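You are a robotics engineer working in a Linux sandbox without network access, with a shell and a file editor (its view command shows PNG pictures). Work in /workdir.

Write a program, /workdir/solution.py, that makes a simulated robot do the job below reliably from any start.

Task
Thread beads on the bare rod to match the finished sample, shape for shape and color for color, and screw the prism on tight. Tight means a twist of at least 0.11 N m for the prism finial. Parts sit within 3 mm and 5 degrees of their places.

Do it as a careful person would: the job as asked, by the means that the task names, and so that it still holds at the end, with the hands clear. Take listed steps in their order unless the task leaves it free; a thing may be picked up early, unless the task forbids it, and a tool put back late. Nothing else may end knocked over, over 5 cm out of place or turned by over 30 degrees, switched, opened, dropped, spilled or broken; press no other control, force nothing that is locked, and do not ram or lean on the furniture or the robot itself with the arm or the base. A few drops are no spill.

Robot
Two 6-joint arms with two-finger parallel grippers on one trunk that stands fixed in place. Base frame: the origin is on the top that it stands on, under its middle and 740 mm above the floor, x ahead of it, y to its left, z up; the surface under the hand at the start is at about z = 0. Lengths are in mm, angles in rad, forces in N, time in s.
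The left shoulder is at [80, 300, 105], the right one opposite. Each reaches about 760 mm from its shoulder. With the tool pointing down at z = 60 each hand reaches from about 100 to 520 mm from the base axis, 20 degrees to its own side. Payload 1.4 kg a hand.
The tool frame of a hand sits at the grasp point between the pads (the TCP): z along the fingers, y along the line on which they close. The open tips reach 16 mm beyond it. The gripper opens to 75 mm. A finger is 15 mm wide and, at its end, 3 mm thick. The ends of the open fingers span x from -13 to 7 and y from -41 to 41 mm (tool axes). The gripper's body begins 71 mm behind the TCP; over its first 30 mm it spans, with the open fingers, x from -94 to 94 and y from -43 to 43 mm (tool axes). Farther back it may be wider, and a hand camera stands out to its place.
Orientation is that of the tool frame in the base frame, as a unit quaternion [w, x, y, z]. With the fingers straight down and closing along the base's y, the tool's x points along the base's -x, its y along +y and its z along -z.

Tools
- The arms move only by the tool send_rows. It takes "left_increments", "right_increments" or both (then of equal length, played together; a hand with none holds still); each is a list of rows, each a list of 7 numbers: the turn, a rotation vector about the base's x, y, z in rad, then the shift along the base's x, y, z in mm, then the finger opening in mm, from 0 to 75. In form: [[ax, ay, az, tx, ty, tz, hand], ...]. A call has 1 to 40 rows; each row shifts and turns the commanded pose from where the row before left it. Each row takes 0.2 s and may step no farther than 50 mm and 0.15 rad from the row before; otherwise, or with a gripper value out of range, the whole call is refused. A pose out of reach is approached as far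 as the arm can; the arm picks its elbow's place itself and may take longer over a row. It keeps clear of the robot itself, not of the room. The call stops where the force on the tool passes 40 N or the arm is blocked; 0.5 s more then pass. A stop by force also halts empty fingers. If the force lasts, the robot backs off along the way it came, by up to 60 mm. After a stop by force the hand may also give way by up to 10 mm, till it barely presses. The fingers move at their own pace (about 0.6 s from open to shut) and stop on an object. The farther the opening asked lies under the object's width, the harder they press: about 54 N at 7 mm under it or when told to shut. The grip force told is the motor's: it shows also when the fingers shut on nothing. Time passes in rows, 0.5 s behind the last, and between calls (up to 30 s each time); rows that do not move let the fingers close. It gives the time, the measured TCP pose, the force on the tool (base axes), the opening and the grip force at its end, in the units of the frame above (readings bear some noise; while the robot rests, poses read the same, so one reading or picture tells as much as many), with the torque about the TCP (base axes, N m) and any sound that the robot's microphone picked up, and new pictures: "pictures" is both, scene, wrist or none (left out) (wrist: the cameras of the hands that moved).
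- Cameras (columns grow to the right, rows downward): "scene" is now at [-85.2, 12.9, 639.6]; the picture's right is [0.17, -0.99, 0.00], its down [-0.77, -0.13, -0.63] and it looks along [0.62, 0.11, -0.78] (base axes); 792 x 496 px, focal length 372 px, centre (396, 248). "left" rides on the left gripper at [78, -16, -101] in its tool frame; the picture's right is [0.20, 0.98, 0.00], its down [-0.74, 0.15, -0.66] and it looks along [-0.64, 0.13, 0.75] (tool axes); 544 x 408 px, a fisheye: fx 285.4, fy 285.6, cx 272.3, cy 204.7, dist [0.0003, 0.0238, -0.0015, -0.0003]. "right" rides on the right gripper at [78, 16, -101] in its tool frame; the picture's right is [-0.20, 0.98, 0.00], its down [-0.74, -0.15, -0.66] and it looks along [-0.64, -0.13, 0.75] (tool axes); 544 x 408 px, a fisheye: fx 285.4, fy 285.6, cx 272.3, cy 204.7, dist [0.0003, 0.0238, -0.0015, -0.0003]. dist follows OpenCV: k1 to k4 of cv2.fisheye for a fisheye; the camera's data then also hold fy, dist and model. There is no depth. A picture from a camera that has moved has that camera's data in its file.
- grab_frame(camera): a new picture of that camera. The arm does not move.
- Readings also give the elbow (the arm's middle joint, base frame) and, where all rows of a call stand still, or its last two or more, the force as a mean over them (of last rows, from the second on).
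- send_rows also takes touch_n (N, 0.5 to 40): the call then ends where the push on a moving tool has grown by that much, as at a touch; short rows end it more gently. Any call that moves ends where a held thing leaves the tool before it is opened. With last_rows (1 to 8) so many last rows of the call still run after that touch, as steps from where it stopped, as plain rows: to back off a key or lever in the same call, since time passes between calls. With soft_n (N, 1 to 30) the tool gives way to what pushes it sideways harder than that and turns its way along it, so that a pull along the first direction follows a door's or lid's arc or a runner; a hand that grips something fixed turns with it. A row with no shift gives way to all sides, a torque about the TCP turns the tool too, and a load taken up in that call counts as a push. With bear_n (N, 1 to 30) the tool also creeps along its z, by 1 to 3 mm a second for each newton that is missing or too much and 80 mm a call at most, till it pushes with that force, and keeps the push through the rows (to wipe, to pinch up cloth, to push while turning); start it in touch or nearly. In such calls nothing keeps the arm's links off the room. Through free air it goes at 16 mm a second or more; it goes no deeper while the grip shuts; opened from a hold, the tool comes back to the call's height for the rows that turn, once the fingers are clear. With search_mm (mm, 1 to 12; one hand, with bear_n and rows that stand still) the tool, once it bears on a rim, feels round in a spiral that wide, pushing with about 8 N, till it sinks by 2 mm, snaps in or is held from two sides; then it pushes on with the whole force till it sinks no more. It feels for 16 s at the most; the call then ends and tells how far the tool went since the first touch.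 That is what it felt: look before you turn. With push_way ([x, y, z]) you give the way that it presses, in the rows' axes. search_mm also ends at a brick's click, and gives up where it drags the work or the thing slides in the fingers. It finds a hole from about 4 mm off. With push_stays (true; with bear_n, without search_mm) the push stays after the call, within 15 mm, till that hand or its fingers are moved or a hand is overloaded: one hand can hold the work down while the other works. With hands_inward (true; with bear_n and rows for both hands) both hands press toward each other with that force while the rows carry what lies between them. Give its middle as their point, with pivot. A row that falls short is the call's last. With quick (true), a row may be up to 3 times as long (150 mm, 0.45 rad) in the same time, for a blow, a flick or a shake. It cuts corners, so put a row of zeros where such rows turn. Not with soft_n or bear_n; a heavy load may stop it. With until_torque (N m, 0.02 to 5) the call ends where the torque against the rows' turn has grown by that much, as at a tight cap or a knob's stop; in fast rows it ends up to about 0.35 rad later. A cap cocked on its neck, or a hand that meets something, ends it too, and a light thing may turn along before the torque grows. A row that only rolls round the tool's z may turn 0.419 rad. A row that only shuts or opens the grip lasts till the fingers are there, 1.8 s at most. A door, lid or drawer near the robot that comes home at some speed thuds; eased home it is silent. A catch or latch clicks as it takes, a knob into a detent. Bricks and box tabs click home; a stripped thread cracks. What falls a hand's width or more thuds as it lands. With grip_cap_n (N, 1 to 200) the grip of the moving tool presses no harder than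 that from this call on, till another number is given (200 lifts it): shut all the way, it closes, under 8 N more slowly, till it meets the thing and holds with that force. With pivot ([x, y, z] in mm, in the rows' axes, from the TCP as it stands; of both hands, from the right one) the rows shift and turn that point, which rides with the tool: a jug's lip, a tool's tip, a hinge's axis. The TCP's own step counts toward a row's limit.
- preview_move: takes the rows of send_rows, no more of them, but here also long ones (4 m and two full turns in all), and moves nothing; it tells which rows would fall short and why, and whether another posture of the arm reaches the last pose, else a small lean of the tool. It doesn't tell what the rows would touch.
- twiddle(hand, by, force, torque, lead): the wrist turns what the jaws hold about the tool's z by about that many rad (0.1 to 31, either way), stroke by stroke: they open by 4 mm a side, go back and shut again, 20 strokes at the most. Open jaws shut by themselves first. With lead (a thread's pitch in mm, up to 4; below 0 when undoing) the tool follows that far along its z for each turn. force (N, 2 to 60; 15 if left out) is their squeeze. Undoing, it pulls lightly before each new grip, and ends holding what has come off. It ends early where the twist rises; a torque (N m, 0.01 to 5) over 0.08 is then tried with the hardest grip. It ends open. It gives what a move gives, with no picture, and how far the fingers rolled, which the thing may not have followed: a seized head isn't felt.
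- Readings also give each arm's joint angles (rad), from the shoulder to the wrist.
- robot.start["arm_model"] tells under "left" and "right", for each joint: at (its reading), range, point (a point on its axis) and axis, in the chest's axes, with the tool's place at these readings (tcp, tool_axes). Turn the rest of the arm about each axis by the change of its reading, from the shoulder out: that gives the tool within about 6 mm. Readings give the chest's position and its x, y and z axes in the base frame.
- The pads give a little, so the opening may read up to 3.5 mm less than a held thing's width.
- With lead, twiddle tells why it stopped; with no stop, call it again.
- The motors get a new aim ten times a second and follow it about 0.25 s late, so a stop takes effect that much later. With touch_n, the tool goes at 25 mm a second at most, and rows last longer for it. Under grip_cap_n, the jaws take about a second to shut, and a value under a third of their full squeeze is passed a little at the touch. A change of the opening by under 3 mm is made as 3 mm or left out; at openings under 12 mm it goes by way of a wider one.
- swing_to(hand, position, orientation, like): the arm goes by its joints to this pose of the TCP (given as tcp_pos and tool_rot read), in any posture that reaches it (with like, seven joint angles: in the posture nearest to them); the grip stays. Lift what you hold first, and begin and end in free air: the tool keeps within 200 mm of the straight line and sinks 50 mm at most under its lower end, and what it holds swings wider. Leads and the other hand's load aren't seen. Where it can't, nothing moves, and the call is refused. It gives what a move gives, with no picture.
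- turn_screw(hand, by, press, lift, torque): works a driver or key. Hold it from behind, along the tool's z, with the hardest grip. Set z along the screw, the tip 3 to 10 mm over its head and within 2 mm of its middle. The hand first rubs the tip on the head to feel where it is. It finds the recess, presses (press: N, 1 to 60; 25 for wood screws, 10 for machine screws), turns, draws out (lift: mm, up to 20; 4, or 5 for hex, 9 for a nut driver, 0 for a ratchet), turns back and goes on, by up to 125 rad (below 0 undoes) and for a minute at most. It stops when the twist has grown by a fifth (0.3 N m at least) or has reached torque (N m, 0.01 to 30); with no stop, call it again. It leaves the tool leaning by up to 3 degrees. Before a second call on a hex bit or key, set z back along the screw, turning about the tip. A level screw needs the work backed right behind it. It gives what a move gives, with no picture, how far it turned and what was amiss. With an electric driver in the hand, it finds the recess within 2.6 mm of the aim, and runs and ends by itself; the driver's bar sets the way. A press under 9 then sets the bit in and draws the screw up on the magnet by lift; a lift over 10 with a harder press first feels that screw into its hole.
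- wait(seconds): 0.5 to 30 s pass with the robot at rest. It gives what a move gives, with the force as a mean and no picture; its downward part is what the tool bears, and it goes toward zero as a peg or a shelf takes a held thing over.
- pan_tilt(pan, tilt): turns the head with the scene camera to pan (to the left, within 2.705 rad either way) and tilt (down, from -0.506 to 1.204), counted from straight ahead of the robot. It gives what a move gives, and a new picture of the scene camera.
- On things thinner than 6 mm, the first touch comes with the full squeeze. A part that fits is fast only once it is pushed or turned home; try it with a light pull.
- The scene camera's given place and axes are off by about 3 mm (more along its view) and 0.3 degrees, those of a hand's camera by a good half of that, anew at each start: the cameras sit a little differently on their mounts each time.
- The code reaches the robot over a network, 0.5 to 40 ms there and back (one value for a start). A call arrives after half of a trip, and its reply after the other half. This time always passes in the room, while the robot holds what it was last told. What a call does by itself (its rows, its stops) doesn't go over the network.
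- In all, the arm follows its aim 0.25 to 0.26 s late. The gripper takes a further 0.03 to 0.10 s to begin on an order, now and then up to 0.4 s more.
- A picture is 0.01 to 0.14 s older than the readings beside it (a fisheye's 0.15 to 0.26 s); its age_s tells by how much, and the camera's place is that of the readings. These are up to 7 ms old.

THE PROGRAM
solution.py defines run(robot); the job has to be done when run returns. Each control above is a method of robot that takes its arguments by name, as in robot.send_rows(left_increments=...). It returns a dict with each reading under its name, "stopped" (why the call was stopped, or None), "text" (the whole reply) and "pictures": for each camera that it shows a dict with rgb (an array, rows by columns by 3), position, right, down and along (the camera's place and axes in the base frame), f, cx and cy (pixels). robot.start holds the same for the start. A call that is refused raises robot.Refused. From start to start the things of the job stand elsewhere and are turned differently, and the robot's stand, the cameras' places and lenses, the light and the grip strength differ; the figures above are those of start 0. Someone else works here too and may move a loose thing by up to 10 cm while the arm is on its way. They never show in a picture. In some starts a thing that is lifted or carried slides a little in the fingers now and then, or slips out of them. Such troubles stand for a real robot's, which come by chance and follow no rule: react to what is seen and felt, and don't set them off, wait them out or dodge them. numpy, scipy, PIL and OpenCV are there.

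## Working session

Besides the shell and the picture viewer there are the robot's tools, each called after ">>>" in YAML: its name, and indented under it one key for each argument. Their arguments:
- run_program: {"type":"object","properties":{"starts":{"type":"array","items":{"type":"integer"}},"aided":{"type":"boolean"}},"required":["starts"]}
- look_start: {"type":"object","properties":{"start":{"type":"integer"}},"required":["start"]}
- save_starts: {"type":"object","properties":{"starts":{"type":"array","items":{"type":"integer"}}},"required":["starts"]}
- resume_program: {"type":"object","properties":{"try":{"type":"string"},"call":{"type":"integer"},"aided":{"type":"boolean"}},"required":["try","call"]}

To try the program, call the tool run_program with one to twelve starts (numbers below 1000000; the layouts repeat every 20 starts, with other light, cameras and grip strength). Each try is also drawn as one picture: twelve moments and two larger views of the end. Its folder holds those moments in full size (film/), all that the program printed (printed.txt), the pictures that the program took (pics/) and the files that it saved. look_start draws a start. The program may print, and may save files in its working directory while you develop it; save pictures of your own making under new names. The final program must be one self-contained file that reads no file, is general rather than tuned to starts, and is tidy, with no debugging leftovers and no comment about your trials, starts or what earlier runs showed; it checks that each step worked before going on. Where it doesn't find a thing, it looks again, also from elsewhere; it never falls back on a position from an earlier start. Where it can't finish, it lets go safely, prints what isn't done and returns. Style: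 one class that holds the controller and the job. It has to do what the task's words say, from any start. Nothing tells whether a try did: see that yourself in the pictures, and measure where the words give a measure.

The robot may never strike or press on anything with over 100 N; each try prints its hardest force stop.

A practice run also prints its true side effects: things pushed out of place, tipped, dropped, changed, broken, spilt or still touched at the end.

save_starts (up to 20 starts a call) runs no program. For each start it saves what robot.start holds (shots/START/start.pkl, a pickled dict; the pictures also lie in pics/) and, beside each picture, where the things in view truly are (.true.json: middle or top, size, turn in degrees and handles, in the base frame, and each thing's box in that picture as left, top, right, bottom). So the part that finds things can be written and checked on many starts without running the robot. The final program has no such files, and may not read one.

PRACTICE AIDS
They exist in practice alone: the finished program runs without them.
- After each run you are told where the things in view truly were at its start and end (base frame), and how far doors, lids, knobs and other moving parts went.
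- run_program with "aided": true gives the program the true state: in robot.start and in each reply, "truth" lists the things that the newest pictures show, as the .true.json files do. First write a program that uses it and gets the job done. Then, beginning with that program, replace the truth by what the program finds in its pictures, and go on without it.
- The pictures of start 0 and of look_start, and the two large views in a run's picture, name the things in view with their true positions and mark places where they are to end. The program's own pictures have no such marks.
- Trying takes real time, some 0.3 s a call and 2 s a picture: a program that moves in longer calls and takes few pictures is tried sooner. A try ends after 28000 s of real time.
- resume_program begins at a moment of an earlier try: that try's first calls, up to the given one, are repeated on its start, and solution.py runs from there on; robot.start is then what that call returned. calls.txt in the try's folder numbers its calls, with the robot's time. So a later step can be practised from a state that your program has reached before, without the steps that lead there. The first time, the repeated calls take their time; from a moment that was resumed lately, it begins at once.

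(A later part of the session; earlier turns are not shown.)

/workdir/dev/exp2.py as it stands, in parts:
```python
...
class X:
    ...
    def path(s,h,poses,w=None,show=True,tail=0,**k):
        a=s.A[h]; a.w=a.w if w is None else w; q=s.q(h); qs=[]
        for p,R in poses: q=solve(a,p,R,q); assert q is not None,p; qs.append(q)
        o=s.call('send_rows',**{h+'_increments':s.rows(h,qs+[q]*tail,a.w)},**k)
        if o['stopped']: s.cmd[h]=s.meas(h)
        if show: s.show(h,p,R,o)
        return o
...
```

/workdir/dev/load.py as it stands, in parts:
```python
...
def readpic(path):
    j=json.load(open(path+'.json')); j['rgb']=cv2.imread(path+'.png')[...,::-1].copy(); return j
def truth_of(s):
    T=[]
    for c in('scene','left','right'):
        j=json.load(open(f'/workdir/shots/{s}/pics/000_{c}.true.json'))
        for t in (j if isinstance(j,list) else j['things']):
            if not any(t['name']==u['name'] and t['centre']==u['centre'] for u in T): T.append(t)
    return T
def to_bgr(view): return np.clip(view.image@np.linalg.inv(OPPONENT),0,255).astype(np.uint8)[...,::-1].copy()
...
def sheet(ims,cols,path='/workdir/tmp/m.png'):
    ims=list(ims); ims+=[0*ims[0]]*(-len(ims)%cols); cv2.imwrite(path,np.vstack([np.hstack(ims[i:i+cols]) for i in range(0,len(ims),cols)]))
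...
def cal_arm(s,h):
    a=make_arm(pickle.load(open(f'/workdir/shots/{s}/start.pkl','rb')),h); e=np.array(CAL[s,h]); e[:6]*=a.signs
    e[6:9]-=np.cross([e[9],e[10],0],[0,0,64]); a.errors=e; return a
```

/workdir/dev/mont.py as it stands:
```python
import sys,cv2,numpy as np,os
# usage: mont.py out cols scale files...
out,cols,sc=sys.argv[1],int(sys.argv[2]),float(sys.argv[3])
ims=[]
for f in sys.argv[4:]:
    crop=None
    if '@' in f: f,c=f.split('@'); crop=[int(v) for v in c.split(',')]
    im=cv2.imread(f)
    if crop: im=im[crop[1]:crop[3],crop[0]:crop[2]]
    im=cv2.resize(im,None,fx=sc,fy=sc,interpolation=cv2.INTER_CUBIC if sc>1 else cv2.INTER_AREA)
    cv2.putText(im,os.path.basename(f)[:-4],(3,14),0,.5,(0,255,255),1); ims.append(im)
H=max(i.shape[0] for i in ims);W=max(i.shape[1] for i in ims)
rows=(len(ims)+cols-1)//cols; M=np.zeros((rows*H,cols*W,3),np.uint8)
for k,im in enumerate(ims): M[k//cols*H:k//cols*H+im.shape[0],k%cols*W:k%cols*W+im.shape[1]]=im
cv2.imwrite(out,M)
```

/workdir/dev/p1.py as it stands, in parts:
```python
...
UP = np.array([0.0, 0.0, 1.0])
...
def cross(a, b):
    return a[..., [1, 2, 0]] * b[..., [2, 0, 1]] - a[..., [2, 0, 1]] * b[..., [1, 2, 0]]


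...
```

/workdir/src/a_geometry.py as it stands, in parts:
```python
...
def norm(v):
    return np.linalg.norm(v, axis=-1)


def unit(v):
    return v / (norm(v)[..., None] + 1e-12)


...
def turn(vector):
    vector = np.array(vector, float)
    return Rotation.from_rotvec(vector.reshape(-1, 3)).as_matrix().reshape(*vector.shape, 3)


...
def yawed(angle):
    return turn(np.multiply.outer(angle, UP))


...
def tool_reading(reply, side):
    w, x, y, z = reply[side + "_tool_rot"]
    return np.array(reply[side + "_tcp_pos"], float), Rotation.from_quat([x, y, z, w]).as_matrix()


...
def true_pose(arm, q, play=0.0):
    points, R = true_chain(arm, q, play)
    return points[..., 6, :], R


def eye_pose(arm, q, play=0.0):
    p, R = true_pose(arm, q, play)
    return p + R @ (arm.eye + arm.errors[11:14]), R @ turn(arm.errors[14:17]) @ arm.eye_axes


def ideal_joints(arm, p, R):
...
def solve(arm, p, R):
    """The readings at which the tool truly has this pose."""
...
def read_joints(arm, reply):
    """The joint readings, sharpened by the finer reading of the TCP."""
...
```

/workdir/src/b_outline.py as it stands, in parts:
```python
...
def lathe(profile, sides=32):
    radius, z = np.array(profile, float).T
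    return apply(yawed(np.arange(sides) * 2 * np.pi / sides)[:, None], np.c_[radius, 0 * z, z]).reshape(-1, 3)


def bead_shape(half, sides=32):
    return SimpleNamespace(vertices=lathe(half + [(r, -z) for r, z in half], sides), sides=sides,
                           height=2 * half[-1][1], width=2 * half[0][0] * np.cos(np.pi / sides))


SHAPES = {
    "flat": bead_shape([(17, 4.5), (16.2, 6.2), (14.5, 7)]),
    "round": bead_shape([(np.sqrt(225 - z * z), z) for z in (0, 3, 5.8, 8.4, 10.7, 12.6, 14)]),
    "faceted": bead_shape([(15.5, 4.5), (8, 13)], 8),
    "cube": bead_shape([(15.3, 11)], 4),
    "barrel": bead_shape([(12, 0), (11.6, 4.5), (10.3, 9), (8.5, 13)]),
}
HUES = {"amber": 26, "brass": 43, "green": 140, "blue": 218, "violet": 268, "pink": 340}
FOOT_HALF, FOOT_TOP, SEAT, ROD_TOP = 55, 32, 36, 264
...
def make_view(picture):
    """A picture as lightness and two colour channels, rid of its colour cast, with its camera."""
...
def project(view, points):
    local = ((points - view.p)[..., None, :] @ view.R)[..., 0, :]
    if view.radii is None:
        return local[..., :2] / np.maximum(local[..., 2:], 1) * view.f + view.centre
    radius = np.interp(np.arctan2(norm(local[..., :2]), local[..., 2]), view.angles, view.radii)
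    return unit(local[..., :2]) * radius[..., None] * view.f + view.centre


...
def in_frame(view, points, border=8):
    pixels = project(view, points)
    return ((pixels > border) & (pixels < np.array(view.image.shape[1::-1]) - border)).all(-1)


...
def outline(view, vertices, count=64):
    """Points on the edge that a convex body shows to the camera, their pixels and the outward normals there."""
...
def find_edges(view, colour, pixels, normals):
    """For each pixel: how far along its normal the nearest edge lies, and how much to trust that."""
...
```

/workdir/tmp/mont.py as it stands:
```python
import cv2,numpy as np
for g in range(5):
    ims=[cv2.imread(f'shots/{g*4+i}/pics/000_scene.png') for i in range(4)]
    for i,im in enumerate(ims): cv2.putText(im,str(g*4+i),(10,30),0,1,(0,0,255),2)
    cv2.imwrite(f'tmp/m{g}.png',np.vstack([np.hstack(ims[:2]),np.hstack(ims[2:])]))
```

View /workdir/tmp/m.png

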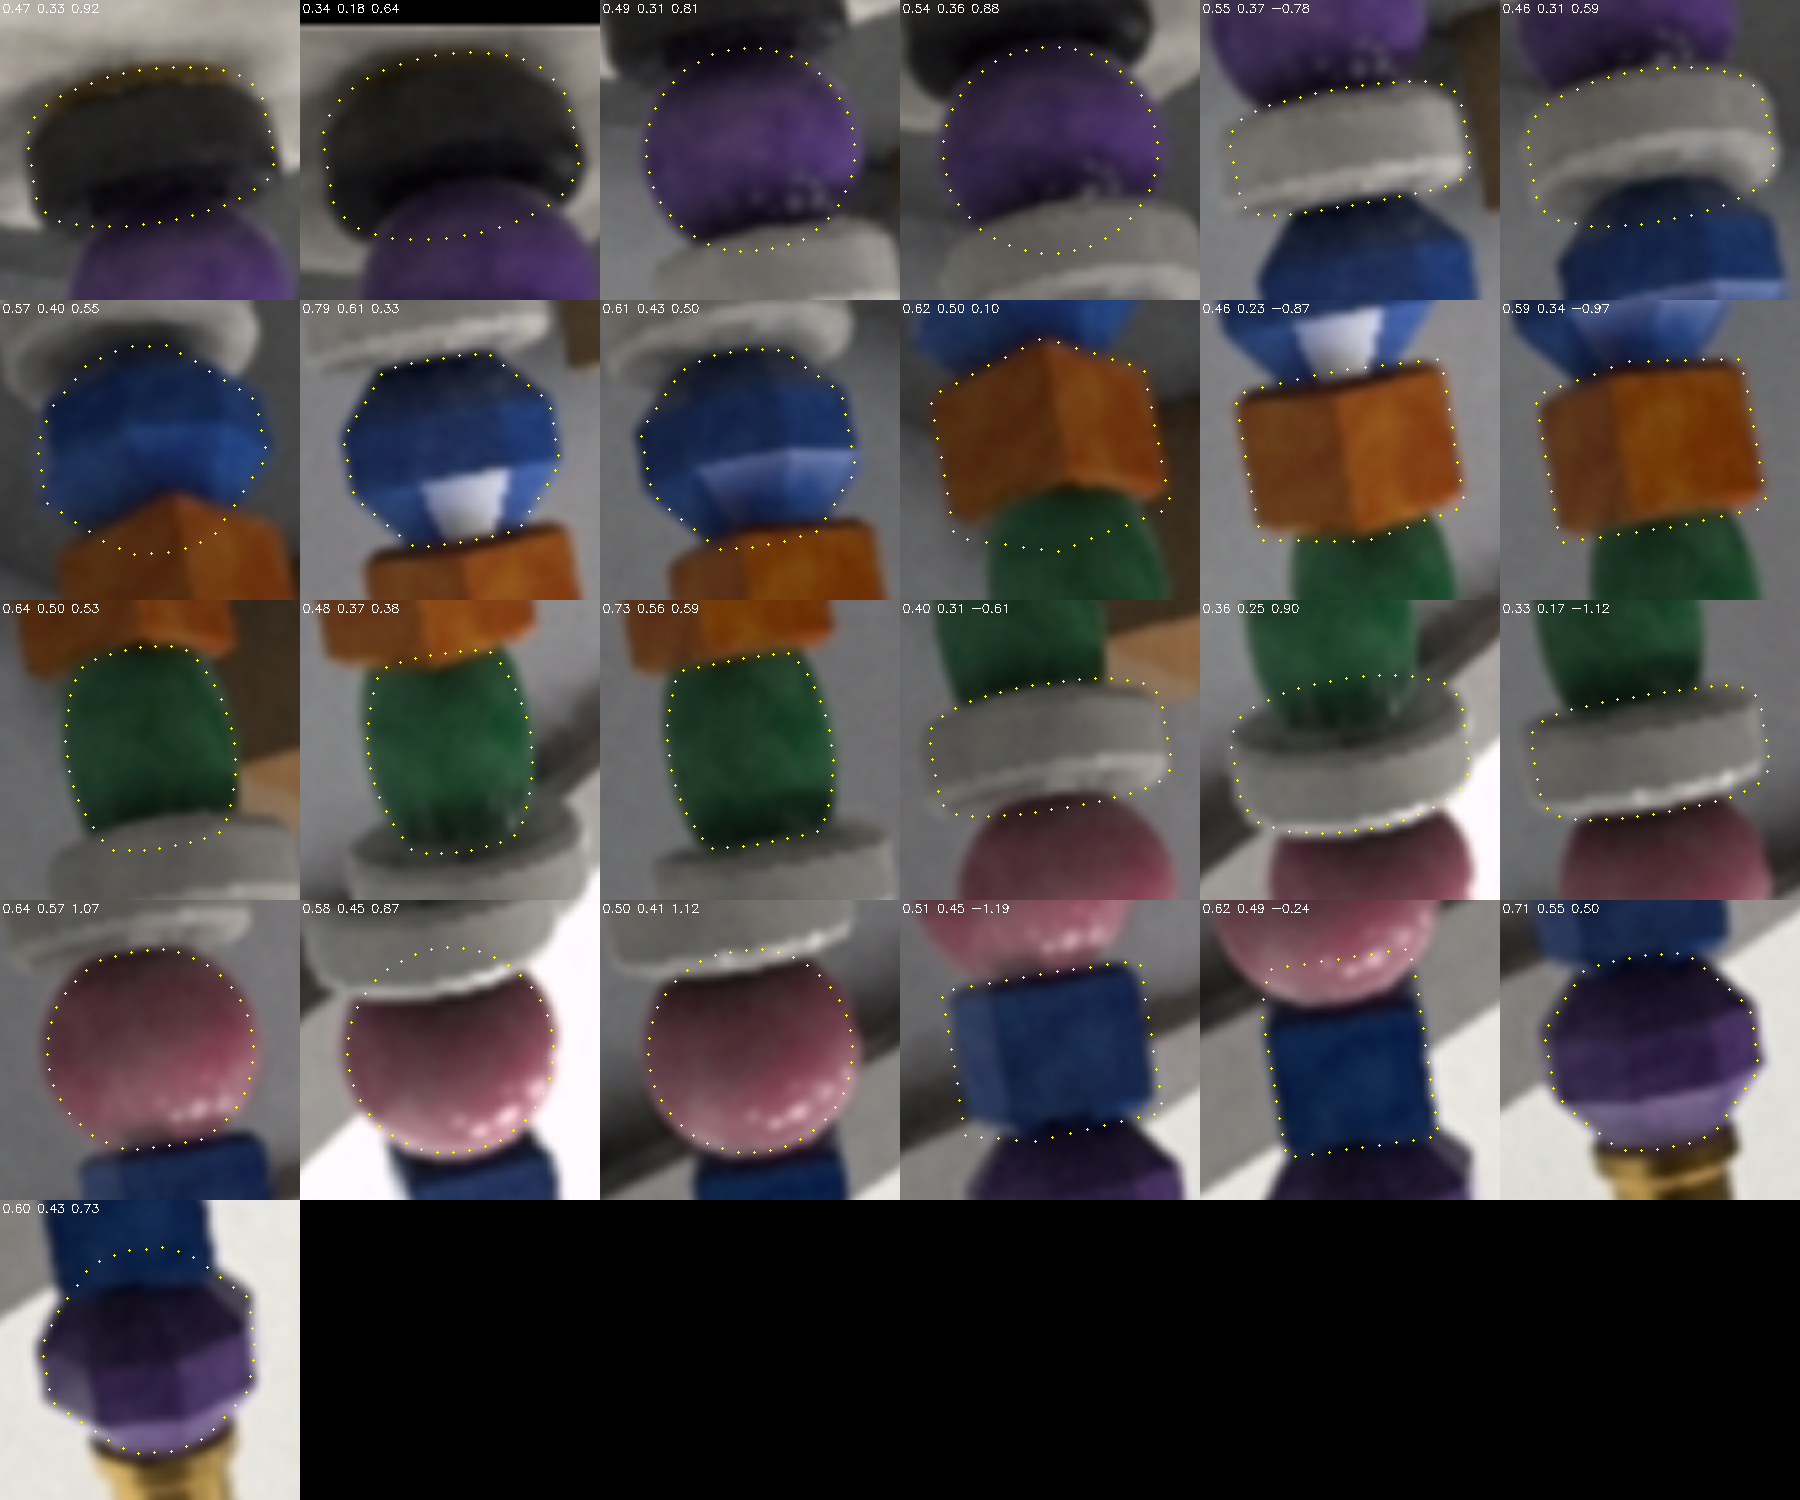

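```bash
cd /workdir; cat > tmp/a.py <<'E'
exec(open('dev/load.py').read())
from scipy.optimize import minimize
print({t['name']:t['size'] for t in truth_of(0)})
items=pickle.load(open('tmp/items.pkl','rb'))
COL={'onyx':'black','moonstone':'white','amethyst':'violet','lapis':'blue','amber':'amber','jade':'green','rose':'pink'}
VV={}
for s in (0,1,9,13):
    L=pickle.load(open(f'runs/004_start{s}/log.pkl','rb')); A={h:cal_arm(s,h) for h in('left','right')}
    files={h:sorted(glob.glob(f'runs/004_start{s}/pics/*_{h}.png')) for h in A}; idx={h:0 for h in A}; VV[s]=[]
    for n,k,o in L:
        if 'left_tcp_pos' in o:
            for a in A.values():
                q=read_joints(a,o); a.play=np.clip(a.play-(q[0]-a.q[0]),-BACKLASH,BACKLASH); a.q=q
        for h in (o.get('pictures') or {}):
            if h in A:
                f=files[h][idx[h]][:-4]; idx[h]+=1
                VV[s].append((h,f,A[h].q,A[h].play,eye_pose(A[h],A[h].q,A[h].play),o.get('truth')))
pickle.dump(VV,open('tmp/VV.pkl','wb'))
C={}
for s in VV:
    for h,f,q,play,(p,R),T in VV[s]:
        v=None
        for t in T or []:
            if 'bead' in t['name'] and norm(t['centre']-p)<215:
                if v is None: v=make_view(readpic(f)); v.p,v.R=p,R
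                c=np.array(t['centre']); u=project(v,c)
                if in_frame(v,c,40) and u[1]<170:
                    sh,col=t['name'].split()[:2]; S=SHAPES[sh]
                    r=max((fit([v],[(S.vertices,COL[col])],c,yawed(y),[2,2,2,0,0,.3],3) for y in np.arange(0,2*np.pi/S.sides,.2)),key=lambda r:r.score)
                    if r.match>.3: C.setdefault(sh,[]).append((norm(c-p),v,COL[col],r))
for sh in C:
    C[sh].sort(key=lambda x:x[0]); print(sh,[(round(x[0]),x[2],round(float(x[3].match),2)) for x in C[sh][:10]])
    items[sh]=[i for i in items[sh] if i[1]!='black']+[x[1:] for x in C[sh][:10]]
M={'flat':(lambda x:bead_shape([(x[0],x[1]),(x[2],x[3]),(x[4],7)]),[16.7,4.5,16,6,14]),
'round':(lambda x:bead_shape([(x[0]*np.sqrt(1-(z/x[1])**2),z) for z in (0, 3, 5.8, 8.4, 10.7, 12.6, 14)]),[16,16]),
'faceted':(lambda x:bead_shape([(x[0],x[1]),(x[2],13)],8),[16.5,4.5,8]),
'cube':(lambda x:bead_shape([(x[0],x[1])],4),[15,11]),
'barrel':(lambda x:bead_shape([(x[0]-(x[0]-x[1])*(z/13)**2,z) for z in(0,4.5,9,13)]),[12.5,9])}
for sh,(mk,x0) in M.items():
    def cost(x):
        V=mk(x).vertices; tot=0
        for v,c,r in items[sh]:
            _,px,n=outline(v,r.p+V@r.R.T); m,t=find_edges(v,c,px,n)
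            for _ in range(3):
                w=t/(1+(m/.6)**2); m=m-n@np.linalg.solve(n.T*w@n+1e-3*np.eye(2),n.T@(w*m))
            tot-=np.mean(t/(1+(m/.5)**2))
        return tot/len(items[sh])
    r=minimize(cost,x0,method='Nelder-Mead',options=dict(maxfev=200,xatol=.02)); print(sh,r.x,cost(x0),r.fun)
E
python3 tmp/a.py
```

```text
{'marble foot': [110.0, 110.0, 264.0], 'flat onyx bead': [37.0, 37.0, 14.0], 'round amethyst bead': [33.0, 33.0, 28.0], 'flat moonstone bead': [37.0, 37.0, 14.0], 'faceted lapis bead': [33.0, 33.0, 26.0], 'cube amber bead': [31.0, 31.0, 22.0], 'barrel jade bead': [26.0, 26.0, 26.0], 'round rose quartz bead': [33.0, 33.0, 28.0], 'cube lapis bead': [31.0, 31.0, 22.0], 'faceted amethyst bead': [33.0, 33.0, 26.0], 'prism finial': [34.0, 34.0, 60.0], 'square post': [28.0, 28.0, 164.0], 'medium ring cone': [30.0, 31.0, 68.0], 'bangle bar': [256.0, 46.0, 46.0], 'barrel amber bead': [26.0, 26.0, 26.0]}
flat [(169, 'white', 0.8), (194, 'white', 0.71), (200, 'white', 0.66), (200, 'white', 0.77), (205, 'white', 0.9), (210, 'white', 0.85), (215, 'white', 0.82)]
round [(159, 'violet', 0.91), (185, 'pink', 0.81), (192, 'green', 0.84), (200, 'pink', 0.85), (205, 'green', 0.85), (206, 'violet', 0.89), (212, 'violet', 0.94), (213, 'pink', 0.77), (214, 'pink', 0.89)]
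faceted [(176, 'blue', 0.72), (195, 'blue', 0.93), (196, 'blue', 0.88), (210, 'violet', 0.71)]
cube [(202, 'blue', 0.69), (207, 'blue', 0.6), (207, 'blue', 0.66), (213, 'blue', 0.62)]
barrel [(162, 'amber', 0.79), (174, 'amber', 0.82), (183, 'amber', 0.75), (192, 'amber', 0.83), (195, 'amber', 0.76), (197, 'amber', 0.82), (213, 'amber', 0.86)]
flat [17.61  4.66 16.5   5.91 13.39] -0.37355181428659195 -0.6164253359393603
round [15.56 15.49] -0.44179707820216246 -0.6996631978769235
faceted [16.13  4.53  8.71] -0.5324336781157188 -0.66949763477268
cube [15.27  9.72] -0.4454901299032822 -0.6926891458974455
barrel [12.13  9.41] -0.5993333133783143 -0.7861442169247392
```

```bash
cd /workdir; python3 - <<'E'
s=open('src/b_outline.py').read()
a=s.index('SHAPES = {'); b=s.index('HUES =')
s=s[:a]+'''SHAPES = {
    "flat": bead_shape([(17.6, 4.6), (16.5, 5.9), (13.4, 7)]),
    "round": bead_shape([(np.sqrt(15.55 ** 2 - z * z), z) for z in (0, 3, 5.8, 8.4, 10.7, 12.6, 14)]),
    "faceted": bead_shape([(16.15, 4.5), (8.7, 13)], 8),
    "cube": bead_shape([(15.3, 9.7), (10, 11)], 4),
    "barrel": bead_shape([(12.15, 0), (11.8, 4.5), (10.85, 9), (9.4, 13)]),
}
'''+s[b:]
open('src/b_outline.py','w').write(s)
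E
cat dev/e7.py; cat > tmp/a.py <<'E'
exec(open('dev/load.py').read())
np.set_printoptions(precision=1,formatter={'float':lambda x:f'{x:6.1f}'})
def series(run,s,h):
    L=pickle.load(open(f'runs/{run}/log.pkl','rb')); a=cal_arm(s,h); p,R=tool_reading(L[0][2],h); out=[]
    for n,k,o in L[1:]:
        rows=k.get(h+'_increments')
        if rows:
            for r in rows: p=p+r[3:6]; R=turn(r[:3])@R
            if o['stopped']: p,R=tool_reading(o,h)
            out.append((ideal_joints(a,p,R),read_joints(a,o)))
    return np.array(out)*1e3
for s in (0,1,9,13):
  for h in ('left','right'):
    X=series(f'004_start{s}',s,h); e=(X[:,0]-X[:,1])[1:]; d=np.diff(X[:,1],axis=0)
    up=np.array([np.median(e[d[:,j]>15,j]) for j in range(6)]); dn=np.array([np.median(e[d[:,j]<-15,j]) for j in range(6)])
    print(s,h[0],'band',(up-dn)/2,'mid',(up+dn)/2,'mad',np.array([np.median(np.abs(e[:,j]-np.where(d[:,j]>0,up[j],dn[j]))[abs(d[:,j])>15]) for j in range(6)]))
X=series('013_start0',0,'right')
for i in range(20,60): print('dcmd',X[i,0]-X[i-1,0],'dq',X[i,1]-X[i-1,1],'e',X[i,0]-X[i,1])
E
python3 tmp/a.py
```

```text
def run(robot):
    x=X(robot,0); rad=np.radians; h='right'
    name='prism finial'
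    f=np.array([257,43.5,290.5])+[-1.5,-1,0]
    def pose(a): 
        R=attitude(rad(a),rad(60)); return f-R[:,2]*4,R
    x.A[h].w=70; a=5
    for k in range(14):
        x.path(h,[pose(b) for b in np.linspace(a,105,15)[1:]],show=False); x.grip(h,0,grip_cap_n=200)
        for a in range(80,4,-25):
            o=x.path(h,[pose(b) for b in np.linspace(a+25,a,6)[1:]]); x.tr(name,'marble foot')
            if abs(x.T['marble foot']['yaw']+73)>10 or o['stopped']: break
        x.grip(h,70)
        if abs(x.T['marble foot']['yaw']+73)>10 or o['stopped']: break
    x.call('grab_frame',camera='right')
0 l band [   4.1    2.9    4.7    7.2    6.3    6.4] mid [   1.0   -5.0    2.1   -4.1    2.6   -7.4] mad [   2.4    5.1    4.1    3.7    7.7    8.7]
0 r band [   1.3    5.8    7.3    6.5    4.2    3.3] mid [  -4.4    4.7   -6.3    0.8   -2.6   -2.6] mad [   2.8    2.8    3.4    2.8    2.4    1.9]
1 l band [   3.3    3.9    4.8    3.3    3.4    7.2] mid [   2.0   -0.8   -0.4    1.5    3.4   -5.9] mad [   3.8    4.9    3.6    4.3    7.5    9.6]
1 r band [   3.1    3.3    5.5    3.1    5.3    4.1] mid [  -0.1    0.0    0.1    0.3    0.6    0.9] mad [   3.0    2.0    2.2    2.3    1.3    3.4]
9 l band [   2.9    4.3    3.4    4.3    1.9    6.7] mid [   2.6   -2.6   -1.3    3.0    4.5   -1.8] mad [   2.6    4.0    3.2    2.8    6.6    9.0]
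9 r band [   5.0    2.4    4.0    2.5    4.4    4.9] mid [   0.4   -1.0   -0.7    1.0    1.7    3.0] mad [   2.3    2.6    2.8    3.1    1.8    3.6]
13 l band [   4.2    4.7    6.9    1.7    5.9   13.2] mid [   1.5   -4.6    2.0    2.3    5.7  -11.6] mad [   4.8    8.0    5.9    4.3    8.7   20.2]
13 r band [   2.7    1.1    4.1    5.2    4.4    2.0] mid [  -1.2    2.0   -1.9    1.7    1.1   -1.8] mad [   2.6    4.1    4.5    3.1    2.5    6.0]Traceback (most recent call last):
  File "/workdir/tmp/a.py", line 18, in <module>
    for i in range(20,60): print('dcmd',X[i,0]-X[i-1,0],'dq',X[i,1]-X[i-1,1],'e',X[i,0]-X[i,1])
                                        ~^^^^^
IndexError: index 20 is out of bounds for axis 0 with size 14
```

```bash
cd /workdir; cat > tmp/a2.py <<'E'
src=open('tmp/a.py').read(); exec(src[:src.index('for s in (0,1,9,13)')])
for run,s in(('014_start0',0),('014_start13',13)):
    X=series(run,s,'right')
    for i in range(1,18): print('dcmd',X[i,0]-X[i-1,0],'dq',X[i,1]-X[i-1,1],'e',X[i,0]-X[i,1])
    print()
E
python3 tmp/a2.py
```

```text
dcmd [ 168.5  249.8 -695.3  432.5  108.2  130.9] dq [ 170.8  241.2 -683.0  422.9  106.1  127.0] e [  -1.0    7.3  -11.7    5.4   -3.5   -0.5]
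dcmd [   9.3   -1.9   11.8  -10.2    6.0    7.2] dq [  10.3    0.3    0.2    0.0    5.3    5.9] e [  -2.0    5.2   -0.1   -4.7   -2.8    0.8]
dcmd [   0.0   -8.9   27.0  -18.2    0.1    0.0] dq [   1.0   -0.6   25.0  -19.5    1.6    1.1] e [  -2.9   -3.1    1.8   -3.4   -4.3   -0.3]
dcmd [ -15.8   18.3  -44.1   26.5  -10.2  -12.2] dq [ -13.4    6.8  -28.2   13.9   -6.8   -7.0] e [  -5.3    8.4  -14.1    9.1   -7.7   -5.5]
dcmd [   0.1   -9.1   27.5  -18.4    0.1    0.1] dq [  -1.7    1.8    8.7   -3.9    0.3   -1.1] e [  -3.6   -2.4    4.7   -5.4   -8.0   -4.3]
dcmd [   2.6    8.8  -30.7   21.8    1.7    2.0] dq [   1.5    3.3  -20.7   10.8   -0.2    0.1] e [  -2.5    3.1   -5.3    5.7   -6.1   -2.4]
dcmd [   0.1   -9.2   27.6  -18.5    0.1    0.1] dq [   0.2   -1.0   16.0   -6.6   -0.1    0.0] e [  -2.6   -5.1    6.3   -6.2   -5.9   -2.3]
dcmd [  11.8   -6.1  -12.1   18.0    7.7    9.1] dq [  12.6   -6.0    0.9    5.6    7.2    7.9] e [  -3.4   -5.3   -6.8    6.2   -5.4   -1.2]
dcmd [   0.1   -9.1   27.3  -18.3    0.1    0.1] dq [  -0.1   -4.8    7.1   -2.0   -1.9   -1.0] e [  -3.2   -9.6   13.4  -10.0   -3.5   -0.1]
dcmd [  -1.2   12.5  -24.1   11.6   -0.7   -0.9] dq [  -0.3    0.2   -7.2    1.7    0.2   -0.0] e [  -4.0    2.7   -3.5   -0.0   -4.3   -1.0]
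dcmd [   0.1   -8.9   27.1  -18.2   -0.0    0.1] dq [  -1.6   -1.4   18.2  -13.2   -0.2    0.1] e [  -2.4   -4.9    5.4   -5.1   -4.1   -0.9]
dcmd [ -14.4    9.1  -30.0   21.6   -9.3  -11.1] dq [ -10.5    0.1  -17.7   11.2   -3.2   -5.9] e [  -6.3    4.1   -7.0    5.3  -10.2   -6.1]
dcmd [   0.1   -9.0   27.3  -18.3    0.1    0.1] dq [  -0.7   -0.9   15.1   -7.3   -0.1   -1.0] e [  -5.4   -4.1    5.2   -5.7  -10.0   -5.0]
dcmd [   4.0    9.3  -37.2   27.9    2.6    3.1] dq [  -0.1    0.6  -19.0   15.6    0.1   -0.0] e [  -1.3    4.6  -13.0    6.6   -7.5   -1.9]
dcmd [   0.1   -9.2   27.6  -18.4    0.1    0.1] dq [   4.1   -0.3   10.6   -6.2    0.4    0.9] e [  -5.4   -4.3    3.9   -5.7   -7.8   -2.8]
dcmd [   4.1   15.5  -40.2   24.6    2.6    3.1] dq [   0.8    5.2  -27.7   12.2   -0.3    0.1] e [  -2.0    6.0   -8.6    6.7   -4.9    0.3]
dcmd [   0.1   -9.4   27.9  -18.5    0.1    0.1] dq [  -0.5   -0.5   17.2   -9.5    0.2   -0.1] e [  -1.5   -2.9    2.0   -2.3   -5.0    0.4]

dcmd [ 165.2  241.6 -688.2  433.7  103.8  130.2] dq [ 169.6  226.7 -664.5  418.7  104.7  131.1] e [  -2.2   11.6  -23.4   12.2   -4.7   -1.4]
dcmd [   9.0   -1.9   11.8  -10.3    5.7    7.0] dq [   7.9    0.9   -3.5   -3.0    1.6    3.1] e [  -1.1    8.8   -8.1    5.0   -0.6    2.5]
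dcmd [   0.0   -8.6   26.6  -18.1    0.0    0.0] dq [  -0.3   -0.7   13.4   -7.2    0.1   -0.0] e [  -0.8    0.9    5.1   -5.9   -0.7    2.5]
dcmd [ -15.3   18.3  -44.0   26.5   -9.7  -11.9] dq [ -10.5   12.0  -28.1   13.9   -4.7   -7.1] e [  -5.5    7.2  -10.8    6.7   -5.6   -2.3]
dcmd [   0.1   -8.9   27.1  -18.4    0.0    0.1] dq [   0.9   -0.2   11.9   -6.9    1.1    2.0] e [  -6.3   -1.5    4.4   -4.7   -6.6   -4.2]
dcmd [   2.5    8.5  -30.2   21.7    1.6    2.0] dq [   1.4    4.0  -22.5   12.8    0.3   -0.1] e [  -5.2    3.1   -3.4    4.2   -5.3   -2.2]
dcmd [   0.1   -8.9   27.2  -18.4    0.0    0.1] dq [  -1.8   -0.5   15.3   -8.3   -0.1   -2.0] e [  -3.4   -5.4    8.5   -5.9   -5.1   -0.2]
dcmd [  11.3   -6.7  -11.4   17.7    7.1    8.8] dq [   6.8   -5.9   -0.9    9.0    3.6    5.1] e [   1.1   -6.1   -1.9    2.8   -1.6    3.5]
dcmd [   0.1   -8.9   27.0  -18.2    0.1    0.1] dq [   2.8  -14.2   29.1  -15.7    0.1    2.0] e [  -1.6   -0.8   -4.1    0.3   -1.7    1.6]
dcmd [  -1.1   12.2  -23.7   11.4   -0.7   -0.9] dq [   0.5    3.0  -12.2    3.8   -0.2    0.1] e [  -3.1    8.4  -15.5    7.9   -2.1    0.7]
dcmd [   0.1   -8.5   26.4  -18.0    0.0    0.1] dq [  -2.1    0.3   16.4  -10.8    0.1   -0.0] e [  -0.9   -0.3   -5.5    0.8   -2.1    0.8]
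dcmd [ -13.9    9.0  -29.9   21.6   -8.8  -10.9] dq [  -9.5    0.4  -15.9   10.9   -3.3   -7.2] e [  -5.3    8.3  -19.5   11.5   -7.7   -2.9]
dcmd [   0.1   -8.8   26.9  -18.2    0.0    0.1] dq [  -1.2   -0.7    9.8   -5.7   -0.4    0.1] e [  -4.1    0.2   -2.4   -1.0   -7.2   -2.9]
dcmd [   3.8    8.8  -36.5   27.7    2.4    3.0] dq [   4.9    1.4  -27.6   21.8    0.1    2.0] e [  -5.1    7.6  -11.3    4.9   -4.8   -1.9]
dcmd [   0.1   -9.0   27.2  -18.3    0.0    0.1] dq [  -2.9   -1.4   19.2  -13.2   -0.0    0.0] e [  -2.1   -0.0   -3.3   -0.2   -4.8   -1.8]
dcmd [   4.0   15.2  -39.7   24.5    2.5    3.1] dq [   3.1    5.8  -29.2   14.3    1.9    0.0] e [  -1.3    9.3  -13.8   10.0   -4.2    1.2]
dcmd [   0.1   -9.1   27.5  -18.5    0.0    0.1] dq [  -0.0    1.1   18.4  -10.0   -2.0   -0.0] e [  -1.2   -0.9   -4.7    1.5   -2.2    1.3]
```

```bash
cd /workdir; ls runs/005_start0/pics runs/006_start0/pics | grep png | tr '\n' ' '; python3 dev/mont.py tmp/m.png 3 1.1 runs/005_start0/pics/022_left.png runs/005_start0/pics/023_right.png runs/006_start0/pics/145_right.png runs/006_start0/pics/156_right.png runs/006_start0/pics/160_right.png runs/006_start0/pics/161_left.png
```

```text
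000_left.png 000_right.png 000_scene.png 001_left.png 010_left.png 013_left.png 017_right.png 022_left.png 023_right.png 024_scene.png 033_left.png 034_right.png 049_left.png 050_right.png 063_left.png 064_right.png 073_left.png 074_right.png 089_left.png 090_right.png 105_left.png 106_right.png 115_left.png 116_right.png 127_left.png 128_right.png 142_left.png 143_right.png 158_left.png 159_right.png 169_left.png 171_left.png 171_scene.png 172_left.png 172_scene.png 141_left.png 141_scene.png 142_left.png 142_scene.png 145_right.png 147_right.png 154_right.png 156_right.png 157_right.png 158_right.png 160_right.png 161_left.png 161_scene.png 
```

View /workdir/tmp/m.png

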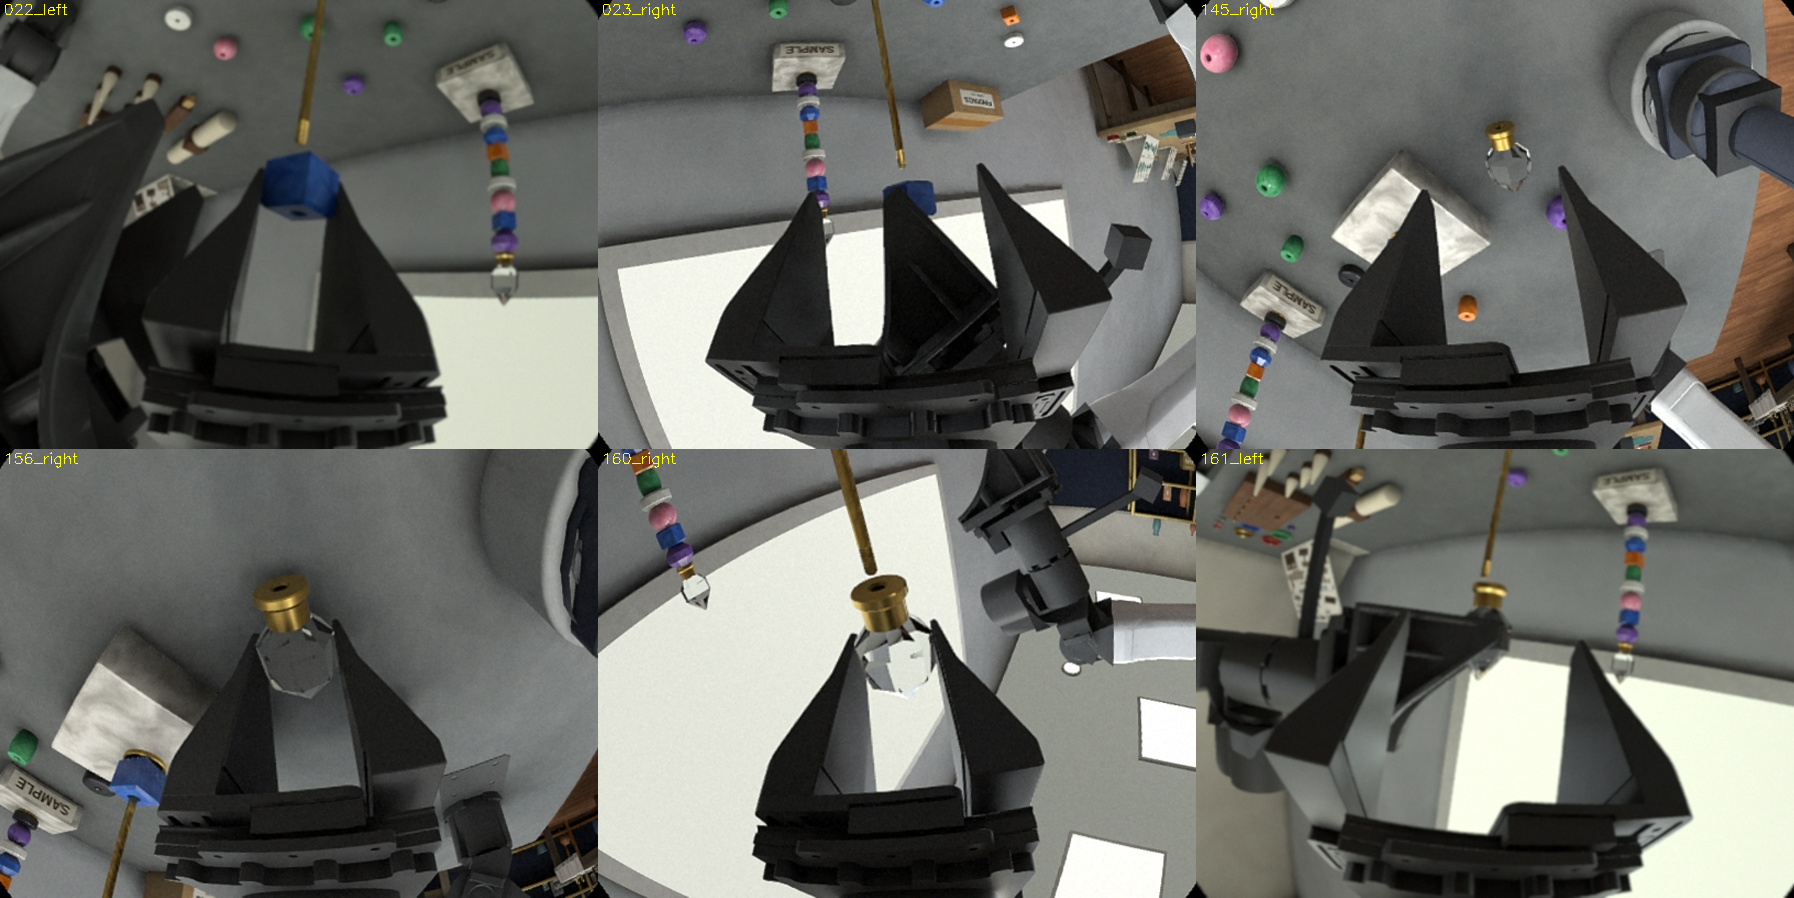

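```bash
cd /workdir; cat >> dev/load.py <<'E'
def old_views(run,s):
    L=pickle.load(open(f'/workdir/runs/{run}/log.pkl','rb')); A={h:cal_arm(s,h) for h in('left','right')}
    files={h:sorted(glob.glob(f'/workdir/runs/{run}/pics/*_{h}.png')) for h in A}; idx={h:0 for h in A}; out={}
    for n,k,o in L:
        if 'left_tcp_pos' in o:
            for a in A.values():
                q=read_joints(a,o); a.play=np.clip(a.play-(q[0]-a.q[0]),-BACKLASH,BACKLASH); a.q=q
        for h in (o.get('pictures') or {}):
            if h in A:
                f=files[h][idx[h]][:-4]; idx[h]+=1
                v=make_view(readpic(f)); v.p,v.R=eye_pose(A[h],A[h].q,A[h].play); v.tools={g:true_pose(A[g],A[g].q,A[g].play) for g in A}; out[os.path.basename(f)]=v
    return out
def plane(v,o,ex,ey,r,k=10,step=5,gain=1):
    x,y=np.meshgrid(np.arange(r[0],r[1],1/k),np.arange(r[2],r[3],1/k))
    im=cv2.remap(to_bgr(v),np.float32(project(v,o+x[...,None]*ex+y[...,None]*ey)),None,cv2.INTER_CUBIC); im=np.clip(im*float(gain),0,255).astype(np.uint8)
    for a in range(r[0],r[1],step):
        for b in range(r[2],r[3],step): cv2.circle(im,(int((a-r[0])*k),int((b-r[2])*k)),2 if a%(2*step)==0==b%(2*step) else 1,(0,0,255) if a==0 or b==0 else (0,255,0),-1)
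    return im
E
cat > tmp/a.py <<'E'
exec(open('dev/load.py').read())
V=old_views('005_start0',0); v=V['023_right']; p,R=v.tools['left']
ims=[plane(v,p-R[:,1]*16,R[:,0],R[:,2],(-40,20,-35,25),gain=2),plane(v,p,R[:,0],R[:,2],(-120,120,-200,40),2.5,20,2)]
def side(v,o,r,**k): return plane(v,np.array(o,float),unit(np.cross(o-v.p,UP)),-UP,r,**k)
ims.append(side(V['022_left'],[257,44,264],(-15,15,-5,25),k=20))
W=old_views('014_start0',0); ims.append(side(W['109_right'],[552,90,286],(-40,40,-40,40),k=7.5))
ims.append(side(W['111_right'],[552,90,36],(-30,30,-30,30)))
V=old_views('006_start0',0); v=V['147_right']; u=yawed(-102*DEG)
ims.append(plane(v,np.array([144,17,17.]),u[:,1],u[:,0],(-40,40,-40,40),7.5))
sheet(ims,3)
V=old_views('004_start1',1)
for top in (28,30,32,34):
    vs=[v for v in V.values() if in_frame(v,np.array([320,7,30.]),60) and project(v,np.array([320,7,30.]))[1]<150]
    r=fit(vs,[(lathe([(55*2**.5,0)],4)@yawed(np.pi/4),'white')],np.array([320,7,top]),yawed(105*DEG),[3,3,3,0,0,.1],3); print(len(vs),r.p,r.match,r.swell)
E
python3 tmp/a.py
```

```text
23 [320.51   6.42  30.91] 0.836747392206798 -0.10924791473896554
23 [320.51   6.42  30.91] 0.8366992229127499 -0.10954577354491649
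23 [320.51   6.42  30.91] 0.8367009587093537 -0.10962261600450875
23 [320.51   6.42  30.91] 0.8366355008023512 -0.10970402707627082
```

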